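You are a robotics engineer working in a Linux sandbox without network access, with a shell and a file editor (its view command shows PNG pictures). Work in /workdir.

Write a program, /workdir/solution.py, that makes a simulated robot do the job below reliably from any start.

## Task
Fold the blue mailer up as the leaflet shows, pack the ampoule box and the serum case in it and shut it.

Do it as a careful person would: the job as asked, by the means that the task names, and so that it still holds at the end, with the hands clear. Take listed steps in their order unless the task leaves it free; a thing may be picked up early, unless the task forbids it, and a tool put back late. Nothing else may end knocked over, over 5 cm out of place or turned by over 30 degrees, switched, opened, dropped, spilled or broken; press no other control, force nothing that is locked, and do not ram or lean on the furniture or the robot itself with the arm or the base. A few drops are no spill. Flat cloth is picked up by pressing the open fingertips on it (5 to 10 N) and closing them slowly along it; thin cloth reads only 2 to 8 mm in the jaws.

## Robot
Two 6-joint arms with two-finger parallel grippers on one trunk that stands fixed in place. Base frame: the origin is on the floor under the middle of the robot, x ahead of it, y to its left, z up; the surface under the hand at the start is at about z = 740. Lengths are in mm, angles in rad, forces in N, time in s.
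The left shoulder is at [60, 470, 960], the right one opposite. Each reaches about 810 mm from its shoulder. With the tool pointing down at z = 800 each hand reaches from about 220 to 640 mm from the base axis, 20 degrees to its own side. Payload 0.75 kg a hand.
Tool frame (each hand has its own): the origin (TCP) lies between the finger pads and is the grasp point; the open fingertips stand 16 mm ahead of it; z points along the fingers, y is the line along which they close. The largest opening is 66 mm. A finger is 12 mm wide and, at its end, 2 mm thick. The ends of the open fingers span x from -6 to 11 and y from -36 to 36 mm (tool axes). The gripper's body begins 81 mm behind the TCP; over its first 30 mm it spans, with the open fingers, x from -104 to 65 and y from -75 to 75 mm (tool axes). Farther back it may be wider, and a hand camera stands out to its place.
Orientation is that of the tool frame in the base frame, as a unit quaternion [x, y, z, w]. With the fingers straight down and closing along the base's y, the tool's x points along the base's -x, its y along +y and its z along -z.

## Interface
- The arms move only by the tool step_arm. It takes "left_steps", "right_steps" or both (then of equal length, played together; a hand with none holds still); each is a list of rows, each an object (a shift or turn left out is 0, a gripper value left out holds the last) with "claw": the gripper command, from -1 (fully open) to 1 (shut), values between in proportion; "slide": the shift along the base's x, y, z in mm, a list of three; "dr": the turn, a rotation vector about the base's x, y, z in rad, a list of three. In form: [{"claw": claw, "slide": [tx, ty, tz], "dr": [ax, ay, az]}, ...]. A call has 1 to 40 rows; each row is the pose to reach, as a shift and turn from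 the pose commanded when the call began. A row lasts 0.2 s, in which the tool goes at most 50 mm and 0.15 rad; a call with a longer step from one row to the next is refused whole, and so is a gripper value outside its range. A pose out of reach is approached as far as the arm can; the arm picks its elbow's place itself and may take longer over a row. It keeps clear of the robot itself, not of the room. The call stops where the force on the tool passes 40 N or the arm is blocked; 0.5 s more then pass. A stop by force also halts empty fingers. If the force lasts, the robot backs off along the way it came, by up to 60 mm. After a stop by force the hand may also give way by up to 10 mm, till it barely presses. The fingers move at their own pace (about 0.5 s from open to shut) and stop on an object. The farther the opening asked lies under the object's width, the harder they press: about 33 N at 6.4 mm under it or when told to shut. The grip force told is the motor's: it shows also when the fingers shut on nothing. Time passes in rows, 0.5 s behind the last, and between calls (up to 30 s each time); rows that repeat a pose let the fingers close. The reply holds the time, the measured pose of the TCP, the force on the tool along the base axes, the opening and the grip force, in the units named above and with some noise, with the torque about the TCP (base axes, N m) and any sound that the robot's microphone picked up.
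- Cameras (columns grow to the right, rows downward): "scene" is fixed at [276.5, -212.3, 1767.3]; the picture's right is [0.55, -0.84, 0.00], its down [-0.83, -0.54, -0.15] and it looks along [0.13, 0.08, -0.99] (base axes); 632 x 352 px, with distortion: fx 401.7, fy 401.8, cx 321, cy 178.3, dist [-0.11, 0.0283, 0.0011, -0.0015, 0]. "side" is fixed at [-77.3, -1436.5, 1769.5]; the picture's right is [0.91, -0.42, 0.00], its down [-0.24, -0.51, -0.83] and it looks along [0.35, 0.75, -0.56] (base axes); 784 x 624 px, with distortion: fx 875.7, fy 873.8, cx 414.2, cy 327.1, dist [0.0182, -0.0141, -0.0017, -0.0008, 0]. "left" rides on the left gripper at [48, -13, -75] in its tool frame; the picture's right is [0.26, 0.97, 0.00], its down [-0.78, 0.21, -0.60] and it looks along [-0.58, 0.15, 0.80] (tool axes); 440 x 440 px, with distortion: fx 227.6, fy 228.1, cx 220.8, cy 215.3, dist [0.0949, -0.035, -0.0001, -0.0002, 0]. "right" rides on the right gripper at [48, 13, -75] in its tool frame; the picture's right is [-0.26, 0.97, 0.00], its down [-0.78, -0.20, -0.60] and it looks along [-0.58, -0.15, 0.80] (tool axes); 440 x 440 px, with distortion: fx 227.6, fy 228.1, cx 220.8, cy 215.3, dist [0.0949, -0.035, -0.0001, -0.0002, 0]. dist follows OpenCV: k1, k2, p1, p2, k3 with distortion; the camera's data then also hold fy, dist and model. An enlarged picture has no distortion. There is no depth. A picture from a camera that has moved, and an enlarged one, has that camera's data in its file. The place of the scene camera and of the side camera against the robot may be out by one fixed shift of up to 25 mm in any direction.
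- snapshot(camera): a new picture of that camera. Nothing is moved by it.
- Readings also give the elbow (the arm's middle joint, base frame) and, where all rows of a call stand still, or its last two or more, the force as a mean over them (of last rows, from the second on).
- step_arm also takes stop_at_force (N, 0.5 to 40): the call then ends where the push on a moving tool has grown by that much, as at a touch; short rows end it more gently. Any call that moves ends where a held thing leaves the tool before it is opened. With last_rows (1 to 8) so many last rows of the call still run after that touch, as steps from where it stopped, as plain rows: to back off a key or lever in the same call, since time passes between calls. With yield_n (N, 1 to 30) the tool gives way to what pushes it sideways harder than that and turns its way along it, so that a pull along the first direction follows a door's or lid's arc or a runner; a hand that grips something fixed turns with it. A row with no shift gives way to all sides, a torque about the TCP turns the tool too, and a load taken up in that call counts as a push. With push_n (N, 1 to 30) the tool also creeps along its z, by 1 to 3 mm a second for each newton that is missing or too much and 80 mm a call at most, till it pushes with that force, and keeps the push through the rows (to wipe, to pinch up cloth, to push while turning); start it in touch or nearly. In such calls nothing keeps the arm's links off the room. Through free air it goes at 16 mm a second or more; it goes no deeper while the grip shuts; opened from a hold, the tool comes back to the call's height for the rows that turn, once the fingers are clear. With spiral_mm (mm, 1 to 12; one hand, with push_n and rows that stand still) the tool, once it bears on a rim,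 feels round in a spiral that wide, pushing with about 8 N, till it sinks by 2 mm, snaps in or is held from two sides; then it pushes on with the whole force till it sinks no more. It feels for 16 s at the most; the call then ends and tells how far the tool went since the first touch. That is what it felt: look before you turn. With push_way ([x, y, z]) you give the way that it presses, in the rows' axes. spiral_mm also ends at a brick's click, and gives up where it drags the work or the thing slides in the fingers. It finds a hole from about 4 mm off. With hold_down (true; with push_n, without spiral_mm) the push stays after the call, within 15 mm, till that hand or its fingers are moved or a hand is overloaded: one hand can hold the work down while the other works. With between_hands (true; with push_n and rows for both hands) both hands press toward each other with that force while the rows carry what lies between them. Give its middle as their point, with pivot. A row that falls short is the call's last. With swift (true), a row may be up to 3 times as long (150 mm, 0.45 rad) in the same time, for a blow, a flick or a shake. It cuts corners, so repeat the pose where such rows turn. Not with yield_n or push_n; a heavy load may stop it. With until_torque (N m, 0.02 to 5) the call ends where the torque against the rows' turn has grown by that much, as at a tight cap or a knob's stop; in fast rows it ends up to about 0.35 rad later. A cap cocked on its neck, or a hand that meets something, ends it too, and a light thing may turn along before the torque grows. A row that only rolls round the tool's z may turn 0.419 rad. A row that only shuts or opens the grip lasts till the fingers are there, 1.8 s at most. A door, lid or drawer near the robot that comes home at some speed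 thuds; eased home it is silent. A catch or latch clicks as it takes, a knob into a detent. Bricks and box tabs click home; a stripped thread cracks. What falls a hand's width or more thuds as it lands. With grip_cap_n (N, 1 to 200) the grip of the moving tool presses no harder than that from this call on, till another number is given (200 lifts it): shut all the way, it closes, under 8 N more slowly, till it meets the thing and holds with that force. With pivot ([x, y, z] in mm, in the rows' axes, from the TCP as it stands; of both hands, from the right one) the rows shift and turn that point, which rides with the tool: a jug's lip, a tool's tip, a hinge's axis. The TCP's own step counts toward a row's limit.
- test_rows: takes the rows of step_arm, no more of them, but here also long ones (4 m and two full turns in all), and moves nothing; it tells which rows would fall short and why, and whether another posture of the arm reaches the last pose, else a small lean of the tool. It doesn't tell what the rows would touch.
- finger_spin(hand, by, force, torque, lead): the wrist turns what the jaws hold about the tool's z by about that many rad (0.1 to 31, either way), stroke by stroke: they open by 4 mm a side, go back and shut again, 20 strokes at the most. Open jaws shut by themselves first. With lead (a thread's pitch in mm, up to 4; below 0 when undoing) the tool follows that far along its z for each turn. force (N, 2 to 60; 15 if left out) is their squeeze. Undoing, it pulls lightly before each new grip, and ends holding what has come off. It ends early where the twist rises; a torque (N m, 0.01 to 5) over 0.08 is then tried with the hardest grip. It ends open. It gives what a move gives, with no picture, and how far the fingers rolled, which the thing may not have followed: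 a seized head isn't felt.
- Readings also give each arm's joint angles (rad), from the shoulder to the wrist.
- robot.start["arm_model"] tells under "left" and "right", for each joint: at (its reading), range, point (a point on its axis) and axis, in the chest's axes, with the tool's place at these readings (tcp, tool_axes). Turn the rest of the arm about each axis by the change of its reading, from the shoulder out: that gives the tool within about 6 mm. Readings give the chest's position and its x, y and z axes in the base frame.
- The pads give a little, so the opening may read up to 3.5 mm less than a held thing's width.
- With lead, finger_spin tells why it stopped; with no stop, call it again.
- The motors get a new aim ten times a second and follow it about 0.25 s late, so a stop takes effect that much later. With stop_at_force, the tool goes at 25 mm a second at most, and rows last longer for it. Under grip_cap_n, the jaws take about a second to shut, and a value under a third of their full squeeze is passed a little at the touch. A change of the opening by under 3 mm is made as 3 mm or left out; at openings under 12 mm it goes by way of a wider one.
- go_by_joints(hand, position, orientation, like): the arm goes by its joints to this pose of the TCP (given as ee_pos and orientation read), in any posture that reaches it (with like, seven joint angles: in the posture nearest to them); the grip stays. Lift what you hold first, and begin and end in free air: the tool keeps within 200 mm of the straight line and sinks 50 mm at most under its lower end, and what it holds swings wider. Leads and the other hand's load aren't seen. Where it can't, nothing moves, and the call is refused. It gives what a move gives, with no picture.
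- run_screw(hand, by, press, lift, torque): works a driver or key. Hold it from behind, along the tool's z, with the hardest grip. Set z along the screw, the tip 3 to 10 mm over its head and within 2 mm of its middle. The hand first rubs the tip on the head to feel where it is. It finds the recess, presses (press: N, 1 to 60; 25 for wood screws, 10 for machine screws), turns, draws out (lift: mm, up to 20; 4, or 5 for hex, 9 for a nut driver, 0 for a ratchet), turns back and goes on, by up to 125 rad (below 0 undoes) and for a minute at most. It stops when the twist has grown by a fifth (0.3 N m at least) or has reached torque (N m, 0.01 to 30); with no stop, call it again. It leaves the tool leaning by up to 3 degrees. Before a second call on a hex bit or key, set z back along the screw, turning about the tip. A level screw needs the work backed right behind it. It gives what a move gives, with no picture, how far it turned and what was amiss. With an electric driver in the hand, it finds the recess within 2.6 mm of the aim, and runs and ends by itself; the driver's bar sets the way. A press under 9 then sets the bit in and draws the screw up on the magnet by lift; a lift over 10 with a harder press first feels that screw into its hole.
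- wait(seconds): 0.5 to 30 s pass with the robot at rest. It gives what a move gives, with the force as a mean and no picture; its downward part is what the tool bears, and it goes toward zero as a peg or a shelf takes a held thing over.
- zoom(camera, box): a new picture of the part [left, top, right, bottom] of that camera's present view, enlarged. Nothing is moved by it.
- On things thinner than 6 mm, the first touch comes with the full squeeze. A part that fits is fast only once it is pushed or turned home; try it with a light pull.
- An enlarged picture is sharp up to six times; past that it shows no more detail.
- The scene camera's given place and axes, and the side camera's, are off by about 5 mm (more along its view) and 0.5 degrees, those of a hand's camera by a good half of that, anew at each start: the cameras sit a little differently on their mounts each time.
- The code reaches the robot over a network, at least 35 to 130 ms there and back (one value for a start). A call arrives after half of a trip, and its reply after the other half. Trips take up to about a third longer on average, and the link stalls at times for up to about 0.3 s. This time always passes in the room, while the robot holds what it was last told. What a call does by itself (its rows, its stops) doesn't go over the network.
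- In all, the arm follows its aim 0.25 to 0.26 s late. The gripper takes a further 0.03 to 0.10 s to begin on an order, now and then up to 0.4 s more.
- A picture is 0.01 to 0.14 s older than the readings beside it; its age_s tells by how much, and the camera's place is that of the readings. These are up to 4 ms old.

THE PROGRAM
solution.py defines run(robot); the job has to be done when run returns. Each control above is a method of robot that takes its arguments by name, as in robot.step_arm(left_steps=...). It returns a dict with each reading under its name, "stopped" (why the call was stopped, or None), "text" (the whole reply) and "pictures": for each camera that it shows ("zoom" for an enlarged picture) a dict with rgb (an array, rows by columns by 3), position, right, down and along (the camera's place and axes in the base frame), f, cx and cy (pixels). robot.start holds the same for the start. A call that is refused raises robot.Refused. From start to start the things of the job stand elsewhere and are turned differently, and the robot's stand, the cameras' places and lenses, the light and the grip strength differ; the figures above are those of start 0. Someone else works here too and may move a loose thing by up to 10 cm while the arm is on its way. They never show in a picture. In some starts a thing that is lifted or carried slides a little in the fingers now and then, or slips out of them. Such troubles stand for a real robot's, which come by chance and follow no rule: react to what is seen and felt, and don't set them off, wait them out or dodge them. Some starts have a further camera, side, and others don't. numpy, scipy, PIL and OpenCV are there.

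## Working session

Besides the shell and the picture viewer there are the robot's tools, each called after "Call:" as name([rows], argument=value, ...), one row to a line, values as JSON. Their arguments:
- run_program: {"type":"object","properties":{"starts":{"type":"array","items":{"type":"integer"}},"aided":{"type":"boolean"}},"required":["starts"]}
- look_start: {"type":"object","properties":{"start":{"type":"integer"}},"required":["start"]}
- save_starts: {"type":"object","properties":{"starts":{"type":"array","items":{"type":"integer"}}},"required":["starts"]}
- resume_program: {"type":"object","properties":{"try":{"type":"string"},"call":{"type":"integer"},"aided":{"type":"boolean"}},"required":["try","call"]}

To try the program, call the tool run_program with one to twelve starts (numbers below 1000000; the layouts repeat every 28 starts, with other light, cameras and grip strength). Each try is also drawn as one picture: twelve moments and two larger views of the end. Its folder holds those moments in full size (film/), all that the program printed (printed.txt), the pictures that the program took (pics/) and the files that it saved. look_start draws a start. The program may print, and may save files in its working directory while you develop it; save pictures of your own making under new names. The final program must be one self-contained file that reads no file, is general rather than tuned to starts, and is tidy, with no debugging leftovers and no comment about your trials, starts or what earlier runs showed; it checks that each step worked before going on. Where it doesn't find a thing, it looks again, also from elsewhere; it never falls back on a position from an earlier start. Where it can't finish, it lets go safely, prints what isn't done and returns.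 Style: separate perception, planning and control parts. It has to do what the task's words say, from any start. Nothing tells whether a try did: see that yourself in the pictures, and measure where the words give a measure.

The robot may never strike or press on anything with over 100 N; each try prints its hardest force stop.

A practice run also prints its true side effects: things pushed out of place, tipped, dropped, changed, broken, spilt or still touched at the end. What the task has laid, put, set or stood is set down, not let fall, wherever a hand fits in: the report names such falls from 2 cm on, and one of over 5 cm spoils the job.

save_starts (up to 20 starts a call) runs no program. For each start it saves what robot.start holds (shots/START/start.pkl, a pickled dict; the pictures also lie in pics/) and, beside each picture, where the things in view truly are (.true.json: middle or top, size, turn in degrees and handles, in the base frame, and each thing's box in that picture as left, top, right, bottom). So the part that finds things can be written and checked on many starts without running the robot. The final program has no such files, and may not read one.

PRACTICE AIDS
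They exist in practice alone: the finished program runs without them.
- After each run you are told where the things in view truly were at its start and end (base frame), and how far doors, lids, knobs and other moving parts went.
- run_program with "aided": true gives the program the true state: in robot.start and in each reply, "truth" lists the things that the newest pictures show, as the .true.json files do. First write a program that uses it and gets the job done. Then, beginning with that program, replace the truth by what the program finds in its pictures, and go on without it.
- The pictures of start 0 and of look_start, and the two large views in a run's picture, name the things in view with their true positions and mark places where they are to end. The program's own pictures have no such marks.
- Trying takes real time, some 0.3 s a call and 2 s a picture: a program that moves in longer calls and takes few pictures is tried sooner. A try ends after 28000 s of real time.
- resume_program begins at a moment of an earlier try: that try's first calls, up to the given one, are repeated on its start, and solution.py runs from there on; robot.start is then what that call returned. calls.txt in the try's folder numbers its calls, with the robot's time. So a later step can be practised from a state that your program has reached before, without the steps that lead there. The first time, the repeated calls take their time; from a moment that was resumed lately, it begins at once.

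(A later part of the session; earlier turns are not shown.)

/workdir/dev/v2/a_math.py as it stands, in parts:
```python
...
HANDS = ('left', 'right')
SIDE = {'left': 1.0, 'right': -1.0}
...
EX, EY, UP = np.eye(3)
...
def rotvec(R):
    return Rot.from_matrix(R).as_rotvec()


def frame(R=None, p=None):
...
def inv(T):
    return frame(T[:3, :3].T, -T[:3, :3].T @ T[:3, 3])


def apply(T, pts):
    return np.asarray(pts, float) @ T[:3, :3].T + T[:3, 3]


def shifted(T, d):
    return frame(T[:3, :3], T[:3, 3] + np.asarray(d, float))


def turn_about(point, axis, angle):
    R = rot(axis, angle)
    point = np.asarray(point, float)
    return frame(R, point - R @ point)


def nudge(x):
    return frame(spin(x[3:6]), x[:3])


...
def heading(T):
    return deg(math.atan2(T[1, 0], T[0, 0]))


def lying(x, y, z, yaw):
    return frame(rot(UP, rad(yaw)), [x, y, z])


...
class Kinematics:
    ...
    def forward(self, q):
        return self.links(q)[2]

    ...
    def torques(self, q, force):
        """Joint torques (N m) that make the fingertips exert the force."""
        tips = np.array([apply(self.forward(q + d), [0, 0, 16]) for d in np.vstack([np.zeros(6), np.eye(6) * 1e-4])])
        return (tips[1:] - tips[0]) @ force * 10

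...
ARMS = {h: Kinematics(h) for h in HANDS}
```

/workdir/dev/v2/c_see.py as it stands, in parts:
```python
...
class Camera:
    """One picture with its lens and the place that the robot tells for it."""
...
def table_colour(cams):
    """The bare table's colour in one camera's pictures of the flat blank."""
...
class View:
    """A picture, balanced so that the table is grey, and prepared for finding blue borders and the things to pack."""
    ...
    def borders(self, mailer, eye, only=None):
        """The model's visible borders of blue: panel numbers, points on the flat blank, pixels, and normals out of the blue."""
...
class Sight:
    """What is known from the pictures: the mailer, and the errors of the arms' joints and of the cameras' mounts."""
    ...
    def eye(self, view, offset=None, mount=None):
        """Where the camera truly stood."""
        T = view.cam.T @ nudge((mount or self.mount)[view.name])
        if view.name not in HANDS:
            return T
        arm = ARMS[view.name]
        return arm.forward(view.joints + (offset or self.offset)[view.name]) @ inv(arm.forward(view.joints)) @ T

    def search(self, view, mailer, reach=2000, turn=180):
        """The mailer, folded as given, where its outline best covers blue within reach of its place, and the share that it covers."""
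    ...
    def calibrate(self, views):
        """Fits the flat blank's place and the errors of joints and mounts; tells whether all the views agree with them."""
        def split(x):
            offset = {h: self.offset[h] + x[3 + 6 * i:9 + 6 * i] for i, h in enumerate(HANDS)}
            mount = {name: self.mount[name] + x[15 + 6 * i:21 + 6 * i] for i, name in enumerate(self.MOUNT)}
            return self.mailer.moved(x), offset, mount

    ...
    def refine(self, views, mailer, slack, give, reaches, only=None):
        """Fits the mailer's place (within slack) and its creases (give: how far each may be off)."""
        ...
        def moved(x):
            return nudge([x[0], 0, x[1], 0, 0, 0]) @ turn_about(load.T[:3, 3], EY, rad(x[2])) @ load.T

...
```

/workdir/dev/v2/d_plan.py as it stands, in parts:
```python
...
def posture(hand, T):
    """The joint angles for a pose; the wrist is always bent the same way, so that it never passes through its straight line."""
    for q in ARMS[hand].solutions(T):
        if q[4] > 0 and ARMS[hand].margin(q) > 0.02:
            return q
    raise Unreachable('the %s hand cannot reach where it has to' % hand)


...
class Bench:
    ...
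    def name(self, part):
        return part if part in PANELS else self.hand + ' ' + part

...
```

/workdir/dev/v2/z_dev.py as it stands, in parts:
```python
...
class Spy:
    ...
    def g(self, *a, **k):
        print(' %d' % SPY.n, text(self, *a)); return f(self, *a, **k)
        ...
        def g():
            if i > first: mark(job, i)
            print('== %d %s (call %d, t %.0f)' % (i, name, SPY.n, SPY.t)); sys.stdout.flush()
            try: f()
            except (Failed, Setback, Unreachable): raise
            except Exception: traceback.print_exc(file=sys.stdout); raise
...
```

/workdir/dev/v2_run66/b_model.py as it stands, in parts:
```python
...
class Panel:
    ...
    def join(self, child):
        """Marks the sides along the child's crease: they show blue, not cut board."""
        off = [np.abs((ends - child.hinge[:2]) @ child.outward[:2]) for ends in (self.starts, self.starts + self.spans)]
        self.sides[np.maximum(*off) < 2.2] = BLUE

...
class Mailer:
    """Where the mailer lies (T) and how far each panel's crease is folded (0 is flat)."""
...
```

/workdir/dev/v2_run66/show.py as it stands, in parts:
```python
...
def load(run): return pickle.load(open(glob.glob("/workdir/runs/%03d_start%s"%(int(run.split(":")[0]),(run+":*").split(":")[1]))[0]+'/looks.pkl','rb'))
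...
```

View /workdir/tmp/a.png

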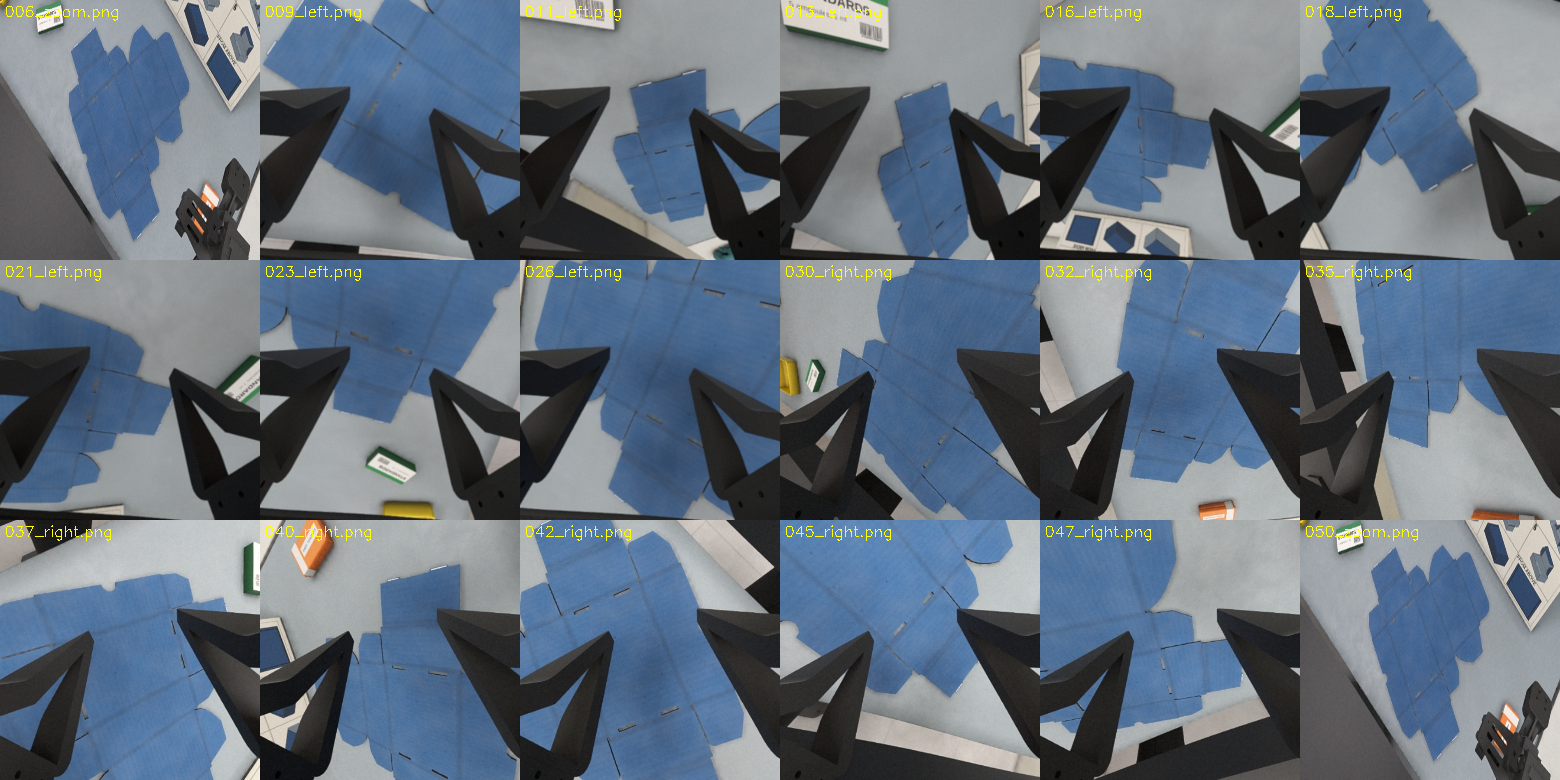

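```bash
cd /workdir; cat > dev/v2/t_cal.py <<'E'
import pickle, json, glob, time, sys
exec(''.join(open('/workdir/dev/v2/'+f).read() for f in ('a_math.py','b_model.py','c_see.py','d_plan.py')))
np.set_printoptions(precision=2, suppress=True, linewidth=200)
def pic(f):
    d=json.load(open(f[:-4]+'.json')); d['rgb']=cv2.imread(f)[:,:,::-1].copy(); return Camera(d)
def joints(hand,cam):
    s=SIDE[hand]
    R=Rot.from_matrix(np.column_stack([[0.26*s,0.97,0],[-0.78,0.205*s,-0.6],[-0.58,0.15*s,0.8]])).as_matrix()
    return posture(hand,cam.T@inv(frame(R,[48,-13*s,-75])))
for a in sys.argv[1:]:
    run,st=a.split(':'); fs=sorted(glob.glob('/workdir/runs/%03d_start%s/pics/*.png'%(int(run),st)))[4:]
    fs=fs[:21]; S=Sight(); S.grey['scene']=table_colour([pic(fs[1])])
    v=View('scene',pic(fs[2]),S.grey['scene']); m,share=S.search(v,Mailer(lying(380,-60,740,-90))); S.mailer=S.refine([v],m,10,{},[6,4,3]).mailer
    views=[View('scene',pic(fs[3]),S.grey['scene'])]
    for h,part in (('left',fs[4:12]),('right',fs[12:20])):
        cams=[pic(f) for f in part]; S.grey[h]=table_colour(cams); views+=[View(h,c,S.grey[h],joints(h,c)) for c in cams]
    views.append(View('scene',pic(fs[20]),S.grey['scene']))
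    fb=fit_borders
    def fit_borders(*a):
        r=fb(*a); c=r[2]; print('  shares',c[...,1].sum(1)/(c[...,0].sum(1)+1)); return r
    print(a,'share %.2f'%share,S.mailer.T[:2,3],heading(S.mailer.T),S.grey)
    print('  ',S.calibrate(views),S.offset,S.mount['scene']); fit_borders=fb
    ims=[]
    for v in views:
        im=np.ascontiguousarray(np.clip(v.rgb[:,:,::-1],0,255).astype(np.uint8)); _,_,px,n=v.borders(S.mailer,S.eye(v))
        for p in px: cv2.circle(im,tuple(int(k) for k in p),2,(0,0,255),-1)
        ims.append(cv2.resize(im,(260,260)))
    cv2.imwrite('/workdir/tmp/a.png',np.vstack([np.hstack(ims[i:i+6]) for i in range(0,len(ims),6)]))
E
python3 dev/v2/t_cal.py 67:0 67:11 67:12
```

```text
67:0 share 0.96 [ 372.58 -143.8 ] -113.46202247313646 {'scene': array([151., 163., 173.]), 'left': array([153., 169., 179.]), 'right': array([168., 182., 191.])}
  shares [0.97 0.88 0.91 0.89 0.95 0.95 0.9  0.97 0.83 0.85 0.85 0.93 0.79 0.94 0.92 0.91 0.95 0.97]
   True {'left': array([ 0.  ,  0.  ,  0.  , -0.01,  0.02, -0.05]), 'right': array([ 0.  , -0.01,  0.01, -0.01,  0.02,  0.06])} [ 2.36  8.1   3.17 -0.   -0.    0.  ]
67:11 share 0.88 [302.59 -96.24] -109.18312390104089 {'scene': array([155., 167., 176.]), 'left': array([195., 206., 215.]), 'right': array([192., 205., 215.])}
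  shares [0.85 0.87 0.89 0.93 0.93 0.96 0.93 0.81 0.76 0.8  0.95 0.91 0.82 0.67 0.93 0.81 0.87 0.85]
   True {'left': array([-0.  , -0.  , -0.  ,  0.  , -0.02,  0.04]), 'right': array([-0.02, -0.01,  0.01,  0.04, -0.01, -0.05])} [  4.46  11.37 -11.37   0.    -0.     0.01]
67:12 share 0.93 [ 367.53 -121.01] -109.35077176903208 {'scene': array([159., 165., 171.]), 'left': array([153., 157., 158.]), 'right': array([172., 176., 177.])}
  shares [0.97 0.32 0.88 0.87 0.96 0.79 0.92 0.81 0.34 0.89 0.87 0.89 0.92 0.82 0.88 0.92 0.89 0.97]
   False {'left': array([0., 0., 0., 0., 0., 0.]), 'right': array([0., 0., 0., 0., 0., 0.])} [0. 0. 0. 0. 0. 0.]
```

```bash
cd /workdir; sed -i 's/^    fb=fit_borders/    fb=fit_borders; FORCE=True/; s/print(.  shares.,c\[...,1\].sum(1)\/(c\[...,0\].sum(1)+1)); return r/print("  shares",c[...,1].sum(1)\/(c[...,0].sum(1)+1),c[...,0].sum(1)); c[...,1]=c[...,0]; return r/' dev/v2/t_cal.py; sed -i 's/ims.append(cv2.resize(im,(260,260)))/ims.append(cv2.resize(im,(440,440)))/; s/cv2.imwrite(.\/workdir\/tmp\/a.png.*/cv2.imwrite("\/workdir\/tmp\/a.png",np.hstack([ims[1],ims[8],ims[5]]))/' dev/v2/t_cal.py; python3 dev/v2/t_cal.py 67:12
```

```text
67:12 share 0.93 [ 367.53 -121.01] -109.35077176903208 {'scene': array([159., 165., 171.]), 'left': array([153., 157., 158.]), 'right': array([172., 176., 177.])}
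  shares [0.97 0.32 0.88 0.87 0.96 0.79 0.92 0.81 0.34 0.89 0.87 0.89 0.92 0.82 0.88 0.92 0.89 0.97] [751. 259. 333. 337. 302. 341. 339. 183. 246. 299. 363. 227. 315. 296. 340. 247. 256. 751.]
   True {'left': array([-0.04, -0.  , -0.  ,  0.07,  0.02, -0.09]), 'right': array([-0.02,  0.  , -0.01,  0.06, -0.02, -0.04])} [13.03 -3.18 -5.96  0.    0.01  0.  ]
```

View /workdir/tmp/a.png

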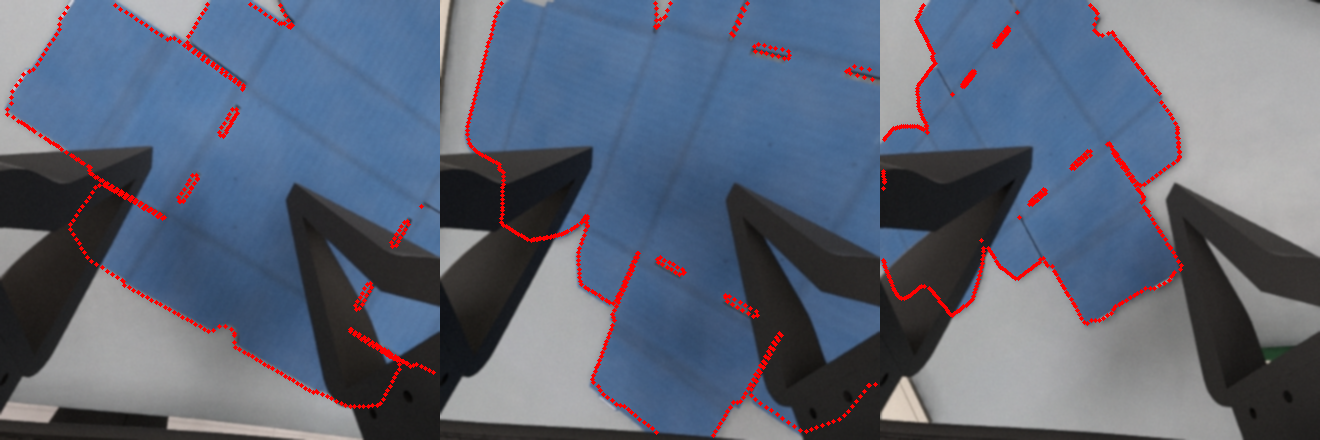

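```bash
cd /workdir; cat >> dev/v2/t_cal.py <<'E'
    np.set_printoptions(precision=3)
    # per-view pose residual
    for v in views[1:-1]:
        e=S.eye(v); x,err,c=fit_borders([v],lambda x:(S.mailer,[e@nudge(x)]),[4,4,4,.02,.02,.02],[8,5,3,3])
        T=ARMS[v.name].forward(v.joints+S.offset[v.name]); d=e@nudge(x)@inv(e)
        print(v.name[0],np.round(v.joints,2),'tip shift',np.round(apply(d,T[:3,3])-T[:3,3],1),'rot',np.round(np.degrees(rotvec(d[:3,:3])),2),'share %.2f'%(c[...,1].sum()/c[...,0].sum()))
E
python3 dev/v2/t_cal.py 67:12 67:11
```

```text
67:12 share 0.93 [ 367.53 -121.01] -109.35077176903208 {'scene': array([159., 165., 171.]), 'left': array([153., 157., 158.]), 'right': array([172., 176., 177.])}
  shares [0.97 0.32 0.88 0.87 0.96 0.79 0.92 0.81 0.34 0.89 0.87 0.89 0.92 0.82 0.88 0.92 0.89 0.97] [751. 259. 333. 337. 302. 341. 339. 183. 246. 299. 363. 227. 315. 296. 340. 247. 256. 751.]
   True {'left': array([-0.04, -0.  , -0.  ,  0.07,  0.02, -0.09]), 'right': array([-0.02,  0.  , -0.01,  0.06, -0.02, -0.04])} [13.03 -3.18 -5.96  0.    0.01  0.  ]
l [ 1.28  1.    0.85 -0.73  1.18 -1.61] tip shift [-2.8  1.7 -1.2] rot [-0.38 -0.25 -0.25] share 0.78
l [ 0.88  0.65  1.33 -0.16  1.06 -1.41] tip shift [ 0.8 -0.5  0.1] rot [ 0.08  0.09 -0.19] share 0.89
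l [ 1.16  0.46  1.8  -0.94  0.81 -0.54] tip shift [ 1.   1.6 -0.1] rot [-0.46  0.24 -0.27] share 0.95
l [0.96 0.55 1.49 0.17 1.04 0.36] tip shift [1.3 0.8 0.6] rot [-0.2  0.4 -0.1] share 0.98
l [0.73 0.68 1.44 0.81 1.04 0.55] tip shift [ 1.8 -0.2  0.3] rot [-0.05  0.64 -0.13] share 0.81
l [1.07 0.95 0.76 0.01 1.62 0.82] tip shift [-0.1  0.8 -0.3] rot [-0.17  0.   -0.01] share 0.93
l [1.02 0.99 0.68 0.   1.3  2.32] tip shift [-0.2  0.7 -0.5] rot [-0.13 -0.24 -0.11] share 0.82
l [ 1.06  0.97  0.9  -0.01  0.59  2.38] tip shift [-1.1 -0.7 -0.2] rot [-0.73  0.25 -0.25] share 0.81
r [0.35 0.35 1.99 1.15 0.47 2.25] tip shift [ 0.8 -0.  -0.3] rot [0.07 0.18 0.06] share 0.90
r [0.97 0.49 1.62 0.01 0.86 2.27] tip shift [ 0.1 -0.3  0.9] rot [0.23 0.17 0.04] share 0.89
r [0.2  0.66 1.43 0.67 1.36 1.79] tip shift [ 0.8 -0.1  0. ] rot [-0.04  0.06  0.12] share 0.94
r [0.56 0.39 1.99 0.9  0.96 0.22] tip shift [ 0.7 -0.2  0.2] rot [0.08 0.28 0.07] share 0.93
r [ 1.04  0.3   2.07 -0.64  1.23  0.09] tip shift [ 1.  -1.1 -0. ] rot [0.3  0.23 0.03] share 0.83
r [ 0.94  0.97  0.9  -0.08  1.97 -0.11] tip shift [ 0.2 -0.2  0.1] rot [ 0.11  0.09 -0.05] share 0.87
r [ 1.19  0.19  2.33 -1.18  0.7  -1.77] tip shift [ 0.  -1.   0.1] rot [0.24 0.22 0.16] share 0.91
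r [ 0.51  0.43  1.73 -0.21  1.   -2.25] tip shift [ 0.4 -0.1  0.7] rot [-0.02 -0.1   0.2 ] share 0.94
67:11 share 0.88 [302.594 -96.24 ] -109.18312390104089 {'scene': array([155., 167., 176.]), 'left': array([195., 206., 215.]), 'right': array([192., 205., 215.])}
  shares [0.853 0.867 0.886 0.932 0.931 0.962 0.935 0.808 0.759 0.796 0.949 0.905 0.819 0.671 0.926 0.815 0.869 0.852] [781. 232. 279. 336. 232. 288. 306. 176. 260. 273. 194. 252. 308. 224. 201. 188. 182. 781.]
   True {'left': array([-0.003, -0.   , -0.003,  0.003, -0.018,  0.044]), 'right': array([-0.023, -0.008,  0.006,  0.044, -0.005, -0.055])} [  4.459  11.37  -11.369   0.002  -0.003   0.006]
l [ 1.3   0.68  1.45 -0.84  0.98 -2.15] tip shift [-0.6  0.8 -0.2] rot [-0.17 -0.1  -0.07] share 0.87
l [ 0.96  0.47  1.64 -0.17  0.94 -1.3 ] tip shift [0.3 0.5 0.2] rot [-0.03 -0.04 -0.12] share 0.89
l [ 0.85  0.94  0.78 -0.04  1.6  -0.98] tip shift [ 0.2  0.1 -0.3] rot [-0.05  0.1   0.02] share 0.93
l [ 1.12  0.5   1.74 -0.94  0.81 -0.59] tip shift [ 0.2  0.3 -0.1] rot [-0.18  0.05  0.09] share 0.94
l [0.93 0.59 1.41 0.18 1.08 0.33] tip shift [ 0.  -0.2  0. ] rot [-0.03  0.02 -0.14] share 0.97
l [0.78 0.51 1.76 0.91 0.9  0.44] tip shift [-0.2  0.2  0.1] rot [-0.   -0.01 -0.04] share 0.94
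l [1.08 0.97 0.71 0.16 1.55 1.85] tip shift [-0.7 -0.4 -0.7] rot [-0.14  0.04  0.05] share 0.82
l [0.68 0.81 1.15 0.76 1.18 2.21] tip shift [-0.1  0.1  0.2] rot [-0.11 -0.25  0.  ] share 0.80
r [0.93 0.5  1.59 0.04 0.87 2.22] tip shift [-0.5  0.7  0.6] rot [-0.1   0.24  0.19] share 0.85
r [0.61 0.79 1.19 0.39 1.75 1.35] tip shift [ 0.8 -0.1 -0.7] rot [-0.21  0.17  0.05] share 0.95
r [0.52 0.42 1.92 0.86 1.01 0.22] tip shift [ 1.  -0.2 -0.1] rot [0.06 0.24 0.11] share 0.92
r [ 0.79  0.36  1.82  0.14  1.09 -0.07] tip shift [ 0.4 -0.6 -0. ] rot [ 0.23  0.08 -0.02] share 0.81
r [ 1.05  0.41  1.97 -0.62  1.24 -0.69] tip shift [ 1.2 -0.7  0.3] rot [0.14 0.32 0.12] share 0.70
r [ 0.97  0.93  0.96 -0.06  1.95 -0.87] tip shift [-0.8 -0.1 -0.6] rot [-0.01 -0.03  0.14] share 0.95
r [ 1.11  0.19  2.32 -1.21  0.66 -1.8 ] tip shift [0.6 0.2 0. ] rot [-0.04  0.34 -0.18] share 0.83
r [ 0.76  0.49  1.61 -0.15  0.92 -2.29] tip shift [ 0.7  0.4 -0.8] rot [0.04 0.11 0.26] share 0.92
```

```bash
cd /workdir; cat > dev/v2/t_cal2.py <<'E'
import pickle, json, glob, time, sys
exec(''.join(open('/workdir/dev/v2/'+f).read() for f in ('a_math.py','b_model.py','c_see.py','d_plan.py')))
np.set_printoptions(precision=3, suppress=True, linewidth=220)
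def pic(f):
    d=json.load(open(f[:-4]+'.json')); d['rgb']=cv2.imread(f)[:,:,::-1].copy(); return Camera(d)
def joints(hand,cam):
    s=SIDE[hand]
    R=Rot.from_matrix(np.column_stack([[0.26*s,0.97,0],[-0.78,0.205*s,-0.6],[-0.58,0.15*s,0.8]])).as_matrix()
    return posture(hand,cam.T@inv(frame(R,[48,-13*s,-75])))
def load(a):
    run,st=a.split(':'); fs=sorted(glob.glob('/workdir/runs/%03d_start%s/pics/*.png'%(int(run),st)))[4:]
    fs=fs[:21]; S=Sight(); S.grey['scene']=table_colour([pic(fs[1])])
    v=View('scene',pic(fs[2]),S.grey['scene']); m,share=S.search(v,Mailer(lying(380,-60,740,-90))); S.mailer=S.refine([v],m,10,{},[6,4,3]).mailer
    views=[View('scene',pic(fs[3]),S.grey['scene'])]
    for h,part in (('left',fs[4:12]),('right',fs[12:20])):
        cams=[pic(f) for f in part]; S.grey[h]=table_colour(cams); views+=[View(h,c,S.grey[h],joints(h,c)) for c in cams]
    views.append(View('scene',pic(fs[20]),S.grey['scene']))
    return S,views
def cal(S,views,OFFSET,GAIN,MOUNT,reaches):
    def split(x):
        offset = {h: x[3 + 6 * i:9 + 6 * i] for i, h in enumerate(HANDS)}
        mount = {name: x[15 + 6 * i:21 + 6 * i] for i, name in enumerate(S.MOUNT)}
        gain = {h: x[33+6*i:39+6*i] for i,h in enumerate(HANDS)}
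        return S.mailer.moved(x), offset, mount, gain
    def state(x):
        mailer, offset, mount, gain = split(x)
        return mailer, [S.eye(v, {h: offset[h]+(gain[h]*(v.joints-[.9,.6,1.4,0,1.1,0]) if v.name==h else 0) for h in HANDS}, mount) for v in views]
    spread=np.concatenate([[15,15,.03],OFFSET,OFFSET,MOUNT,MOUNT,S.MOUNT['scene'],GAIN,GAIN])
    x,_,c=fit_borders(views,state,spread,reaches); m,eyes=state(x); res=[]
    for v,e in list(zip(views,eyes))[1:-1]:
        y,err,_=fit_borders([v],lambda x:(m,[e@nudge(x)]),[4,4,4,.02,.02,.02],[8,5,3,3])
        T=ARMS[v.name].forward(v.joints); d=e@nudge(y)@inv(e); res.append(np.linalg.norm(apply(d,T[:3,3])-T[:3,3]))
    sh=c[...,1].sum(1)/(c[...,0].sum(1)+1); res=np.array(res)
    return 'mean %.3f low %s tip L %.1f/%.1f R %.1f/%.1f'%(sh.mean(),np.sort(sh)[:3],res[:8].mean(),res[:8].max(),res[8:].mean(),res[8:].max()),split(x)
if __name__=='__main__':
  for a in sys.argv[1:]:
    S,views=load(a); R=[36, 28, 20, 14, 10, 6, 4, 3, 3]; M=[2,2,4,.005,.005,.005]; O=S.OFFSET; Z=[1e-6]*6
    for name,args in (('as is',(O,Z,M,R)),('more it',(O,Z,M,[36,28,20,20,14,14,10,10,8,6,6,4,3,3])),('loose',([.04,.03,.03,.07,.07,.07],Z,M,R)),('mount',(O,Z,[4,4,6,.02,.02,.02],R)),('gain',(O,[.02]*6,M,R))):
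        s,(m,o,mo,g)=cal(S,views,*args); print(a,name.ljust(8),s,o['left'],mo['left'], g['left'] if name=='gain' else '',g['right'] if name=='gain' else '')
E
python3 dev/v2/t_cal2.py 67:12 & python3 dev/v2/t_cal2.py 67:11 > tmp/o11 &  python3 dev/v2/t_cal2.py 67:5 > tmp/o5 & wait; cat tmp/o11 tmp/o5; nproc
```

```text
67:12 as is    mean 0.829 low [0.323 0.344 0.789] tip L 1.6/3.6 R 0.9/1.5 [-0.044 -0.001 -0.004  0.07   0.022 -0.09 ] [ 0.068  1.645 -9.015 -0.002  0.005  0.005]  
67:12 more it  mean 0.828 low [0.296 0.344 0.787] tip L 1.6/3.7 R 0.8/1.5 [-0.044 -0.001 -0.003  0.07   0.022 -0.09 ] [ 0.08   1.576 -8.937 -0.002  0.005  0.005]  
67:12 loose    mean 0.830 low [0.335 0.34  0.787] tip L 1.6/3.6 R 0.9/1.5 [-0.044 -0.001 -0.004  0.07   0.022 -0.091] [ 0.041  1.658 -9.053 -0.002  0.006  0.005]  
67:12 mount    mean 0.830 low [0.341 0.343 0.789] tip L 1.6/3.5 R 0.9/1.5 [-0.044 -0.    -0.004  0.07   0.022 -0.079] [ 0.587  1.747 -9.204 -0.002 -0.001  0.014]  
67:12 gain     mean 0.876 low [0.779 0.785 0.807] tip L 1.1/1.8 R 1.2/1.8 [-0.037 -0.012  0.008  0.071  0.023 -0.075] [-0.557  1.89  -7.551  0.     0.002  0.002] [ 0.01   0.013  0.006 -0.001  0.007  0.001] [ 0.012  0.009  0.001 -0.005 -0.002  0.001]
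67:11 as is    mean 0.863 low [0.671 0.759 0.796] tip L 0.5/1.0 R 1.0/1.4 [-0.003 -0.    -0.003  0.003 -0.018  0.044] [ 0.865 -0.259 -0.763 -0.003  0.002  0.   ]  
67:11 more it  mean 0.862 low [0.671 0.759 0.796] tip L 0.5/1.1 R 1.0/1.4 [-0.003 -0.    -0.003  0.003 -0.018  0.044] [ 0.867 -0.258 -0.766 -0.003  0.002  0.   ]  
67:11 loose    mean 0.863 low [0.671 0.759 0.792] tip L 0.5/1.0 R 1.0/1.3 [-0.003 -0.    -0.003  0.003 -0.018  0.044] [ 0.871 -0.267 -0.748 -0.003  0.001  0.   ]  
67:11 mount    mean 0.865 low [0.676 0.759 0.807] tip L 0.5/1.1 R 1.0/1.2 [-0.003 -0.    -0.003  0.003 -0.017  0.038] [ 0.577 -0.278 -0.795 -0.004  0.005 -0.004]  
67:11 gain     mean 0.870 low [0.68  0.786 0.815] tip L 0.4/0.8 R 0.8/1.0 [-0.002 -0.009  0.004  0.005 -0.018  0.046] [ 0.718 -1.291  1.31  -0.002  0.001  0.   ] [ 0.007  0.006  0.002 -0.005  0.     0.   ] [ 0.008  0.009  0.004 -0.001  0.001 -0.   ]
67:5 as is    mean 0.898 low [0.761 0.804 0.851] tip L 1.2/2.3 R 0.6/0.9 [-0.005 -0.004 -0.003 -0.004  0.007  0.057] [ 2.813  0.564  1.824 -0.001  0.    -0.002]  
67:5 more it  mean 0.898 low [0.761 0.804 0.851] tip L 1.2/2.3 R 0.6/0.9 [-0.005 -0.004 -0.003 -0.004  0.007  0.057] [ 2.811  0.563  1.823 -0.001  0.    -0.002]  
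67:5 loose    mean 0.898 low [0.761 0.804 0.847] tip L 1.2/2.3 R 0.6/0.9 [-0.005 -0.004 -0.003 -0.004  0.007  0.057] [ 2.819  0.567  1.821 -0.001  0.    -0.001]  
67:5 mount    mean 0.897 low [0.757 0.801 0.851] tip L 1.2/2.3 R 0.6/0.9 [-0.005 -0.003 -0.003 -0.004  0.007  0.048] [ 2.404  0.541  1.822 -0.001  0.006 -0.009]  
67:5 gain     mean 0.904 low [0.804 0.832 0.849] tip L 0.8/1.3 R 0.6/1.0 [-0.006 -0.005 -0.002 -0.003  0.012  0.059] [ 2.449  0.626  1.812 -0.001  0.    -0.001] [ 0.006  0.008  0.008  0.     0.005 -0.   ] [ 0.001 -0.     0.001 -0.002 -0.     0.   ]
2
```

```bash
cd /workdir; sed -n '/^8[0-9] /p' runs/067_start11/strokes.txt | cut -c1-220; sed -n 78,92p runs/067_start11/calls.txt; ls runs/067_start11/film; ls runs/067_start11/pics | sed -n '/^09\|^1/p' | grep png | tr '\n' ' '
```

```text
83 l square/press 0 tcp [-129.1   -8.3   30.1] off [ 0.2 -1.5 -2. ] F [0.7 0.5 2.3] op 0.0 other 3
84 l square/press 1 tcp [-128.7   -7.8   20.9] off [ 6.9  6.4 17.1] F [-0.2 -0.2 20.9] op 0.0 other 2
86 r square/press 0 tcp [140.2  -7.8  33.3] off [ 3.7 -0.3  0.2] F [ 1.1 -0.5  3. ] op 0.0 other 20
87 r square/press 1 tcp [135.1  -6.6  21.9] off [-5.6  1.   6.8] F [ 4.9 -0.8 31.4] op 0.0 other 18
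89 l guarded/withdraw 0 tcp [-153.7  -20.6  148.6] off [0.4 6.7 5.4] F [-1.5 -2.4 -5.4] op 0.0 other 7
78 126.6 s zoom
79 126.9 s snapshot
80 131.8 s step_arm
81 135.1 s step_arm
82 135.3 s zoom
83 138.8 s step_arm
84 140.4 s step_arm
85 145.1 s step_arm
86 147.1 s step_arm
87 148.7 s step_arm
88 150.6 s step_arm
89 152.6 s step_arm
90 155.9 s step_arm
91 156.8 s go_by_joints
92 158.8 s step_arm
00_0s.png
01_4s.png
02_28s.png
03_49s.png
04_70s.png
05_86s.png
06_100s.png
07_121s.png
08_132s.png
09_156s.png
10_191s.png
11_221s.png
090_left.png 091_scene.png 092_right.png 094_zoom.png 095_right.png 099_zoom.png 117_zoom.png 118_right.png 120_zoom.png 121_right.png 125_zoom.png 140_zoom.png 141_right.png 
```

```bash
cd /workdir/dev/v2; python3 show.py 67:11 79 97 100; sed -n 291,326p d_plan.py
```

```text
    first, last, aside = bench.angle('back') - 12, 0.58 * top - 26, bench.vec([90, 0, 30])
    if first < 8:
        first, plan = 1, [Stroke(wedge(165, 60), OPEN), Stroke(wedge(148, 11), pace=15, settle=True), Stroke([wedge(140, 4), wedge(100, 4)], pace=5)]
    else:
        plan = [Stroke(shifted(at(first), aside), OPEN), Stroke(at(first), pace=15)]
    angles = [angle for angle in (1, 2, 3, 4, 6, 8, 10, 12, *np.arange(15, top, 4), top) if angle >= first]
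    return plan + [Stroke([at(angle) for angle in (*angles, *np.arange(top - 6, last, -6))] + [at(last)], pace=30), Stroke(shifted(at(last), aside), pace=30)]


def plan_front(bench):
    """Folds the front wall, with one finger behind it."""
    def at(tip):
        return bench.pose(pointing(90, 9, -90), tip, -33)

    def behind(angle, radius, off):
        return bench.on('front', [80, -59 - radius, 1.5 - off], {'front': angle})

    low, over = np.arange(10, 60, 5), np.arange(110, 141, 5)
    return [Stroke(at([80, -135, 90]), OPEN), Stroke([at([80, -130, 30]), at([80, -128, 10])], pace=15, settle=True), Stroke(at([80, -123, 1]), pace=5),
            Stroke([at(behind(a, 62, 0) - UP * 9) for a in low], push=[bench.vec(EY) * np.interp(a, [35, 60], [3, 1]) for a in low]),
            Stroke([at(behind(a, 48, 2.5)) for a in (75, 90, 105)], pace=8),
            Stroke([at(behind(a, 48, 2.5)) for a in over], push=[bench.vec(behind(a, 48, -1) - behind(a, 48, 2)) for a in over]),
            Stroke([at(behind(a, 48, 2.5)) for a in range(130, 59, -10)] + [at([80, -95, 45]), at([80, -95, 120])], pace=15)]


def plan_ear(bench, wall):
    """Pokes an ear in from the side and on against its wall, with shut fingers."""
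    way, azimuths = (1, [175, 175, 168]) if wall == 'back' else (-1, [178, 184, 195])

    def at(angle):
        point = [89.8 + np.interp(angle, [100, 150], [38, 32]), way * (59 + np.interp(angle, [-25, 0, 100], [46, 40, 30])), -2]
        R = pointing(np.interp(angle, [0, 90, 150], azimuths), np.interp(angle, [-12, 60, 130], [52, 57, 59]), 180)
        return bench.pose(R, bench.on(wall + ' ear', point, {wall + ' ear': angle}))

    path = [at(angle) for angle in (min(-25, bench.angle(wall + ' ear') - 20), -10, *np.linspace(5, 152, 14))]
```

View /workdir/tmp/a.png

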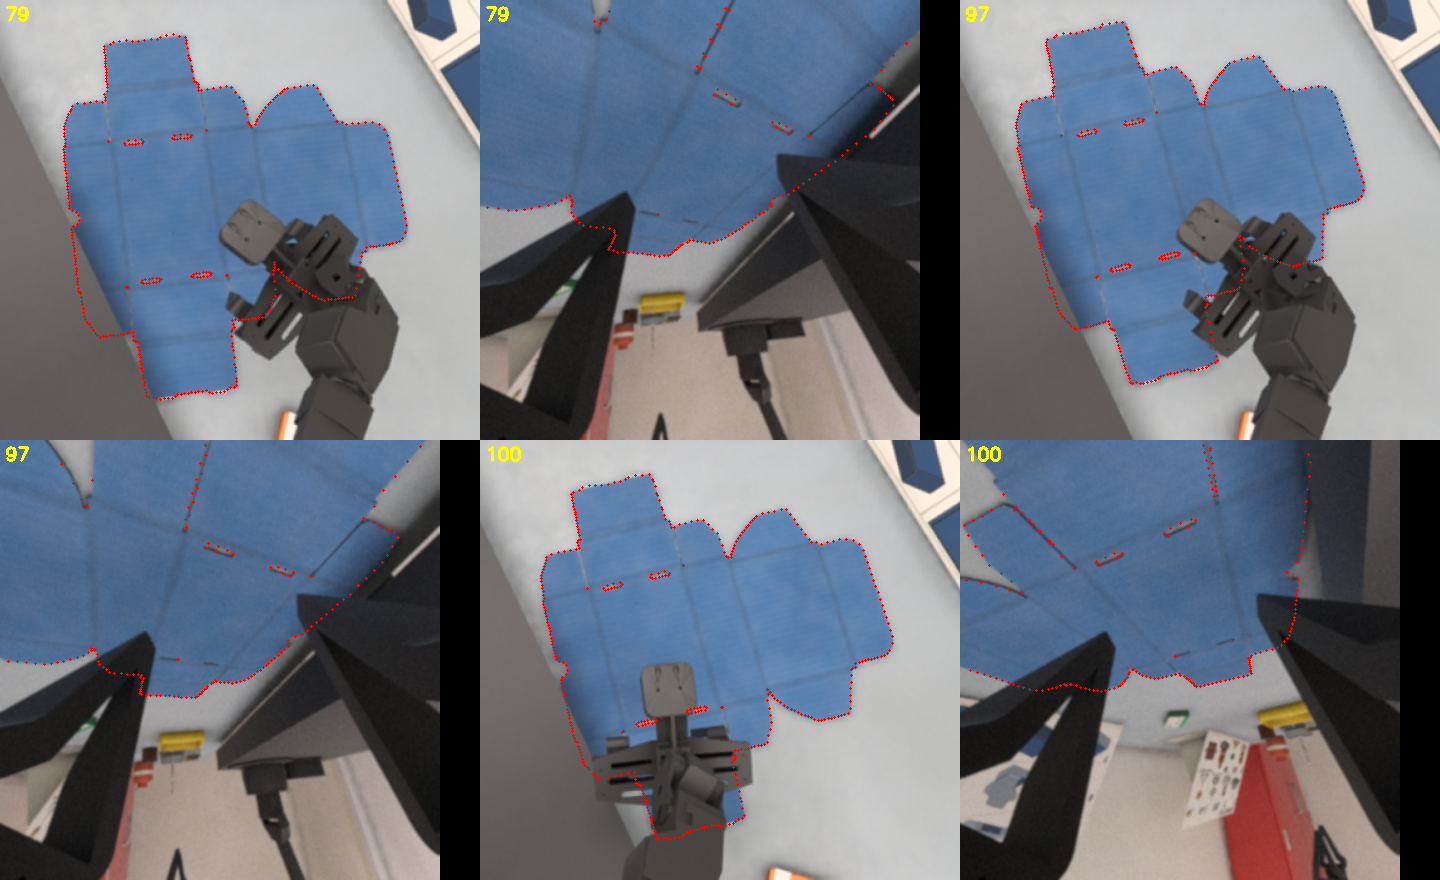

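```bash
cd /workdir; cat > dev/v2/t_cal3.py <<'E'
exec(open('/workdir/dev/v2/t_cal2.py').read().split("def cal(")[0])
def cal(S,views,kind,sp):
    n=len(sp)
    def split(x):
        offset = {h: x[3 + 6 * i:9 + 6 * i] for i, h in enumerate(HANDS)}
        mount = {name: x[15 + 6 * i:21 + 6 * i] for i, name in enumerate(S.MOUNT)}
        ex = {h: x[33+n*i:33+n+n*i] for i,h in enumerate(HANDS)}
        return S.mailer.moved(x), offset, mount, ex
    tq={id(v):ARMS[v.name].torques(v.joints,np.array([0,0,-10.])) for v in views if v.name in HANDS}
    def state(x):
        mailer, offset, mount, ex = split(x); eyes=[]
        for v in views:
            if v.name not in HANDS: eyes.append(S.eye(v,offset,mount)); continue
            e=ex[v.name]; o=dict(offset)
            if kind=='gain': o[v.name]=o[v.name]+e*(v.joints-[.9,.6,1.4,0,1.1,0])
            if kind=='flex': o[v.name]=o[v.name]+e*tq[id(v)]/[1,4,3,1,1,1]
            T=S.eye(v,o,mount)
            if kind=='base': T=shifted(T,e)
            if kind=='tilt': T=turn_about(ARMS[v.name].shoulder,EX,e[0])@turn_about(ARMS[v.name].shoulder,EY,e[1])@T
            if kind=='z': T=shifted(T,UP*ex['left'][0])
            eyes.append(T)
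        return mailer, eyes
    spread=np.concatenate([[15,15,.03],S.OFFSET,S.OFFSET,*S.MOUNT.values(),sp,sp])
    x,_,c=fit_borders(views,state,spread,[36, 28, 20, 14, 10, 6, 4, 3, 3]); m,eyes=state(x); res=[]
    for v,e in list(zip(views,eyes))[1:-1]:
        y,err,_=fit_borders([v],lambda x:(m,[e@nudge(x)]),[4,4,4,.02,.02,.02],[8,5,3,3])
        T=ARMS[v.name].forward(v.joints); d=e@nudge(y)@inv(e); res.append(np.linalg.norm(apply(d,T[:3,3])-T[:3,3]))
    sh=c[...,1].sum(1)/(c[...,0].sum(1)+1); res=np.array(res); m,o,mo,ex=split(x)
    return 'mean %.3f low %.2f tip L %.1f/%.1f R %.1f/%.1f'%(sh.mean(),sh.min(),res[:8].mean(),res[:8].max(),res[8:].mean(),res[8:].max())+' at %.1f %.1f mz %.1f %.1f '%(*m.T[:2,3],mo['left'][2],mo['right'][2])+str(ex['left'])+str(ex['right'])
for a in sys.argv[1:]:
    S,views=load(a)
    for kind,sp in (('none',[1]),('gain',[.02]*6),('flex',[.02]*6),('base',[5,5,5]),('tilt',[.01,.01]),('z',[5])):
        print(a,kind.ljust(5),cal(S,views,kind,sp),flush=True)
E
python3 dev/v2/t_cal3.py 67:12 67:3 67:7 > tmp/o11 &  python3 dev/v2/t_cal3.py 67:5 67:11 67:1 > tmp/o5 & wait; cat tmp/o11 tmp/o5
```

```text
67:12 none  mean 0.829 low 0.32 tip L 1.6/3.6 R 0.9/1.5 at 376.9 -136.5 mz -9.0 -3.1 [0.][0.]
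67:12 gain  mean 0.876 low 0.78 tip L 1.1/1.8 R 1.2/1.8 at 372.7 -137.8 mz -7.6 -1.5 [ 0.01   0.013  0.006 -0.001  0.007  0.001][ 0.012  0.009  0.001 -0.005 -0.002  0.001]
67:12 flex  mean 0.851 low 0.54 tip L 1.5/2.3 R 1.0/2.0 at 376.3 -136.9 mz -9.1 -3.5 [ 0.     0.008 -0.003  0.001 -0.002 -0.   ][ 0.     0.005 -0.002  0.001  0.001  0.   ]
67:12 base  mean 0.886 low 0.76 tip L 0.7/1.1 R 0.7/1.3 at 371.4 -137.0 mz -7.1 -3.3 [1.229 6.65  2.174][-2.279 -3.761 -0.375]
67:12 tilt  mean 0.841 low 0.31 tip L 1.8/2.9 R 0.7/0.9 at 376.3 -136.9 mz -9.4 -2.8 [0.006 0.002][-0.001  0.006]
67:12 z     mean 0.828 low 0.30 tip L 1.6/3.7 R 0.9/1.5 at 376.9 -136.5 mz -8.9 -3.0 [0.222][0.]
67:3 none  mean 0.895 low 0.70 tip L 0.6/0.9 R 1.1/1.8 at 348.5 -174.8 mz -2.7 0.1 [0.][0.]
67:3 gain  mean 0.896 low 0.69 tip L 0.4/0.8 R 1.1/1.7 at 348.2 -174.9 mz -1.8 0.8 [0.005 0.007 0.006 0.001 0.003 0.   ][ 0.004  0.005  0.005 -0.001  0.002 -0.   ]
67:3 flex  mean 0.898 low 0.76 tip L 0.6/0.9 R 0.8/1.3 at 348.5 -174.9 mz -2.9 -0.2 [-0.    -0.001 -0.    -0.     0.     0.   ][ 0.    -0.003 -0.    -0.001  0.002  0.   ]
67:3 base  mean 0.894 low 0.70 tip L 0.5/1.0 R 0.9/1.7 at 347.4 -175.4 mz -2.8 0.4 [-1.815 -1.253  0.018][-1.316 -0.401  1.57 ]
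67:3 tilt  mean 0.899 low 0.73 tip L 0.5/0.8 R 0.9/1.8 at 347.6 -175.4 mz -2.8 0.3 [ 0.001 -0.001][-0.005  0.006]
67:3 z     mean 0.895 low 0.70 tip L 0.5/1.0 R 1.0/1.8 at 348.6 -174.7 mz -2.6 0.4 [0.771][0.]
67:7 none  mean 0.903 low 0.82 tip L 0.9/1.5 R 1.0/1.6 at 393.8 -109.3 mz -8.7 -2.8 [0.][0.]
67:7 gain  mean 0.908 low 0.81 tip L 0.6/1.0 R 0.8/1.6 at 391.5 -110.3 mz -6.3 -1.0 [ 0.006  0.005  0.001 -0.002 -0.001  0.   ][ 0.013  0.01   0.003 -0.006  0.002  0.001]
67:7 flex  mean 0.903 low 0.80 tip L 0.6/1.2 R 0.8/1.9 at 392.9 -109.4 mz -7.5 -3.0 [ 0.     0.007 -0.006  0.004  0.003  0.   ][ 0.     0.006 -0.006  0.     0.001  0.   ]
67:7 base  mean 0.906 low 0.81 tip L 0.9/1.4 R 0.9/2.1 at 391.5 -110.0 mz -7.4 -1.6 [2.335 2.732 0.342][-4.148 -0.97   2.527]
67:7 tilt  mean 0.905 low 0.79 tip L 0.6/1.1 R 0.8/1.0 at 393.2 -109.2 mz -7.9 -2.5 [0.009 0.009][-0.005  0.007]
67:7 z     mean 0.905 low 0.81 tip L 0.9/1.6 R 0.8/1.7 at 394.1 -109.4 mz -8.2 -2.1 [1.773][0.]
67:5 none  mean 0.898 low 0.76 tip L 1.2/2.3 R 0.6/0.9 at 325.2 -212.9 mz 1.8 -7.2 [0.][0.]
67:5 gain  mean 0.904 low 0.80 tip L 0.8/1.3 R 0.6/1.0 at 324.7 -212.7 mz 1.8 -6.7 [ 0.006  0.008  0.008  0.     0.005 -0.   ][ 0.001 -0.     0.001 -0.002 -0.     0.   ]
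67:5 flex  mean 0.899 low 0.80 tip L 1.0/1.9 R 0.6/0.9 at 324.9 -212.7 mz 2.2 -7.0 [-0.    -0.003  0.006  0.002 -0.001 -0.   ][ 0.    -0.002  0.005  0.001 -0.     0.   ]
67:5 base  mean 0.895 low 0.74 tip L 1.1/2.1 R 0.6/1.2 at 325.5 -214.9 mz 1.7 -7.6 [ 3.596 -1.19   1.159][-1.632  0.532 -0.938]
67:5 tilt  mean 0.901 low 0.80 tip L 1.0/2.0 R 0.4/0.7 at 324.4 -213.0 mz 2.4 -7.0 [0.004 0.008][0.    0.006]
67:5 z     mean 0.897 low 0.76 tip L 1.2/2.3 R 0.6/0.9 at 325.2 -212.9 mz 1.8 -7.3 [-0.462][0.]
67:11 none  mean 0.863 low 0.67 tip L 0.5/1.0 R 1.0/1.4 at 299.8 -108.5 mz -0.8 -1.0 [0.][0.]
67:11 gain  mean 0.870 low 0.68 tip L 0.4/0.8 R 0.8/1.0 at 298.0 -108.7 mz 1.3 -0.5 [ 0.007  0.006  0.002 -0.005  0.     0.   ][ 0.008  0.009  0.004 -0.001  0.001 -0.   ]
67:11 flex  mean 0.870 low 0.68 tip L 0.5/1.4 R 0.9/1.1 at 299.2 -108.2 mz 0.0 -1.3 [ 0.     0.003 -0.009  0.003  0.001  0.   ][ 0.     0.002 -0.001 -0.001 -0.001  0.   ]
67:11 base  mean 0.865 low 0.68 tip L 0.5/1.1 R 0.7/1.0 at 298.6 -106.5 mz -0.4 -1.1 [-1.243  3.557 -0.6  ][ 1.938 -1.056  0.906]
67:11 tilt  mean 0.865 low 0.68 tip L 0.6/1.4 R 1.0/1.3 at 299.3 -108.3 mz 0.1 -0.9 [0.008 0.007][-0.     0.001]
67:11 z     mean 0.864 low 0.67 tip L 0.5/1.1 R 1.0/1.3 at 299.8 -108.5 mz -0.7 -0.9 [0.245][0.]
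67:1 none  mean 0.842 low 0.65 tip L 1.3/2.0 R 1.2/1.9 at 380.8 -158.1 mz -5.0 -5.3 [0.][0.]
67:1 gain  mean 0.891 low 0.79 tip L 0.7/1.2 R 0.9/1.3 at 377.7 -158.2 mz -0.9 -4.1 [ 0.018  0.004 -0.005 -0.002 -0.004 -0.002][ 0.008  0.019  0.004 -0.004 -0.001  0.001]
67:1 flex  mean 0.842 low 0.49 tip L 1.4/2.8 R 0.9/1.7 at 380.7 -157.7 mz -5.7 -6.0 [ 0.     0.006 -0.023  0.003  0.007 -0.   ][ 0.     0.012 -0.009 -0.001  0.001  0.   ]
67:1 base  mean 0.889 low 0.75 tip L 1.0/1.5 R 0.7/1.7 at 378.6 -156.8 mz -3.3 -5.2 [-2.882  4.995  3.497][ 1.628 -3.927  0.583]
67:1 tilt  mean 0.860 low 0.65 tip L 1.0/1.7 R 1.1/1.8 at 382.1 -157.2 mz -4.6 -5.3 [0.012 0.015][ 0.004 -0.008]
67:1 z     mean 0.848 low 0.65 tip L 1.3/2.0 R 1.2/1.9 at 381.2 -157.9 mz -4.9 -5.1 [0.751][0.]
```

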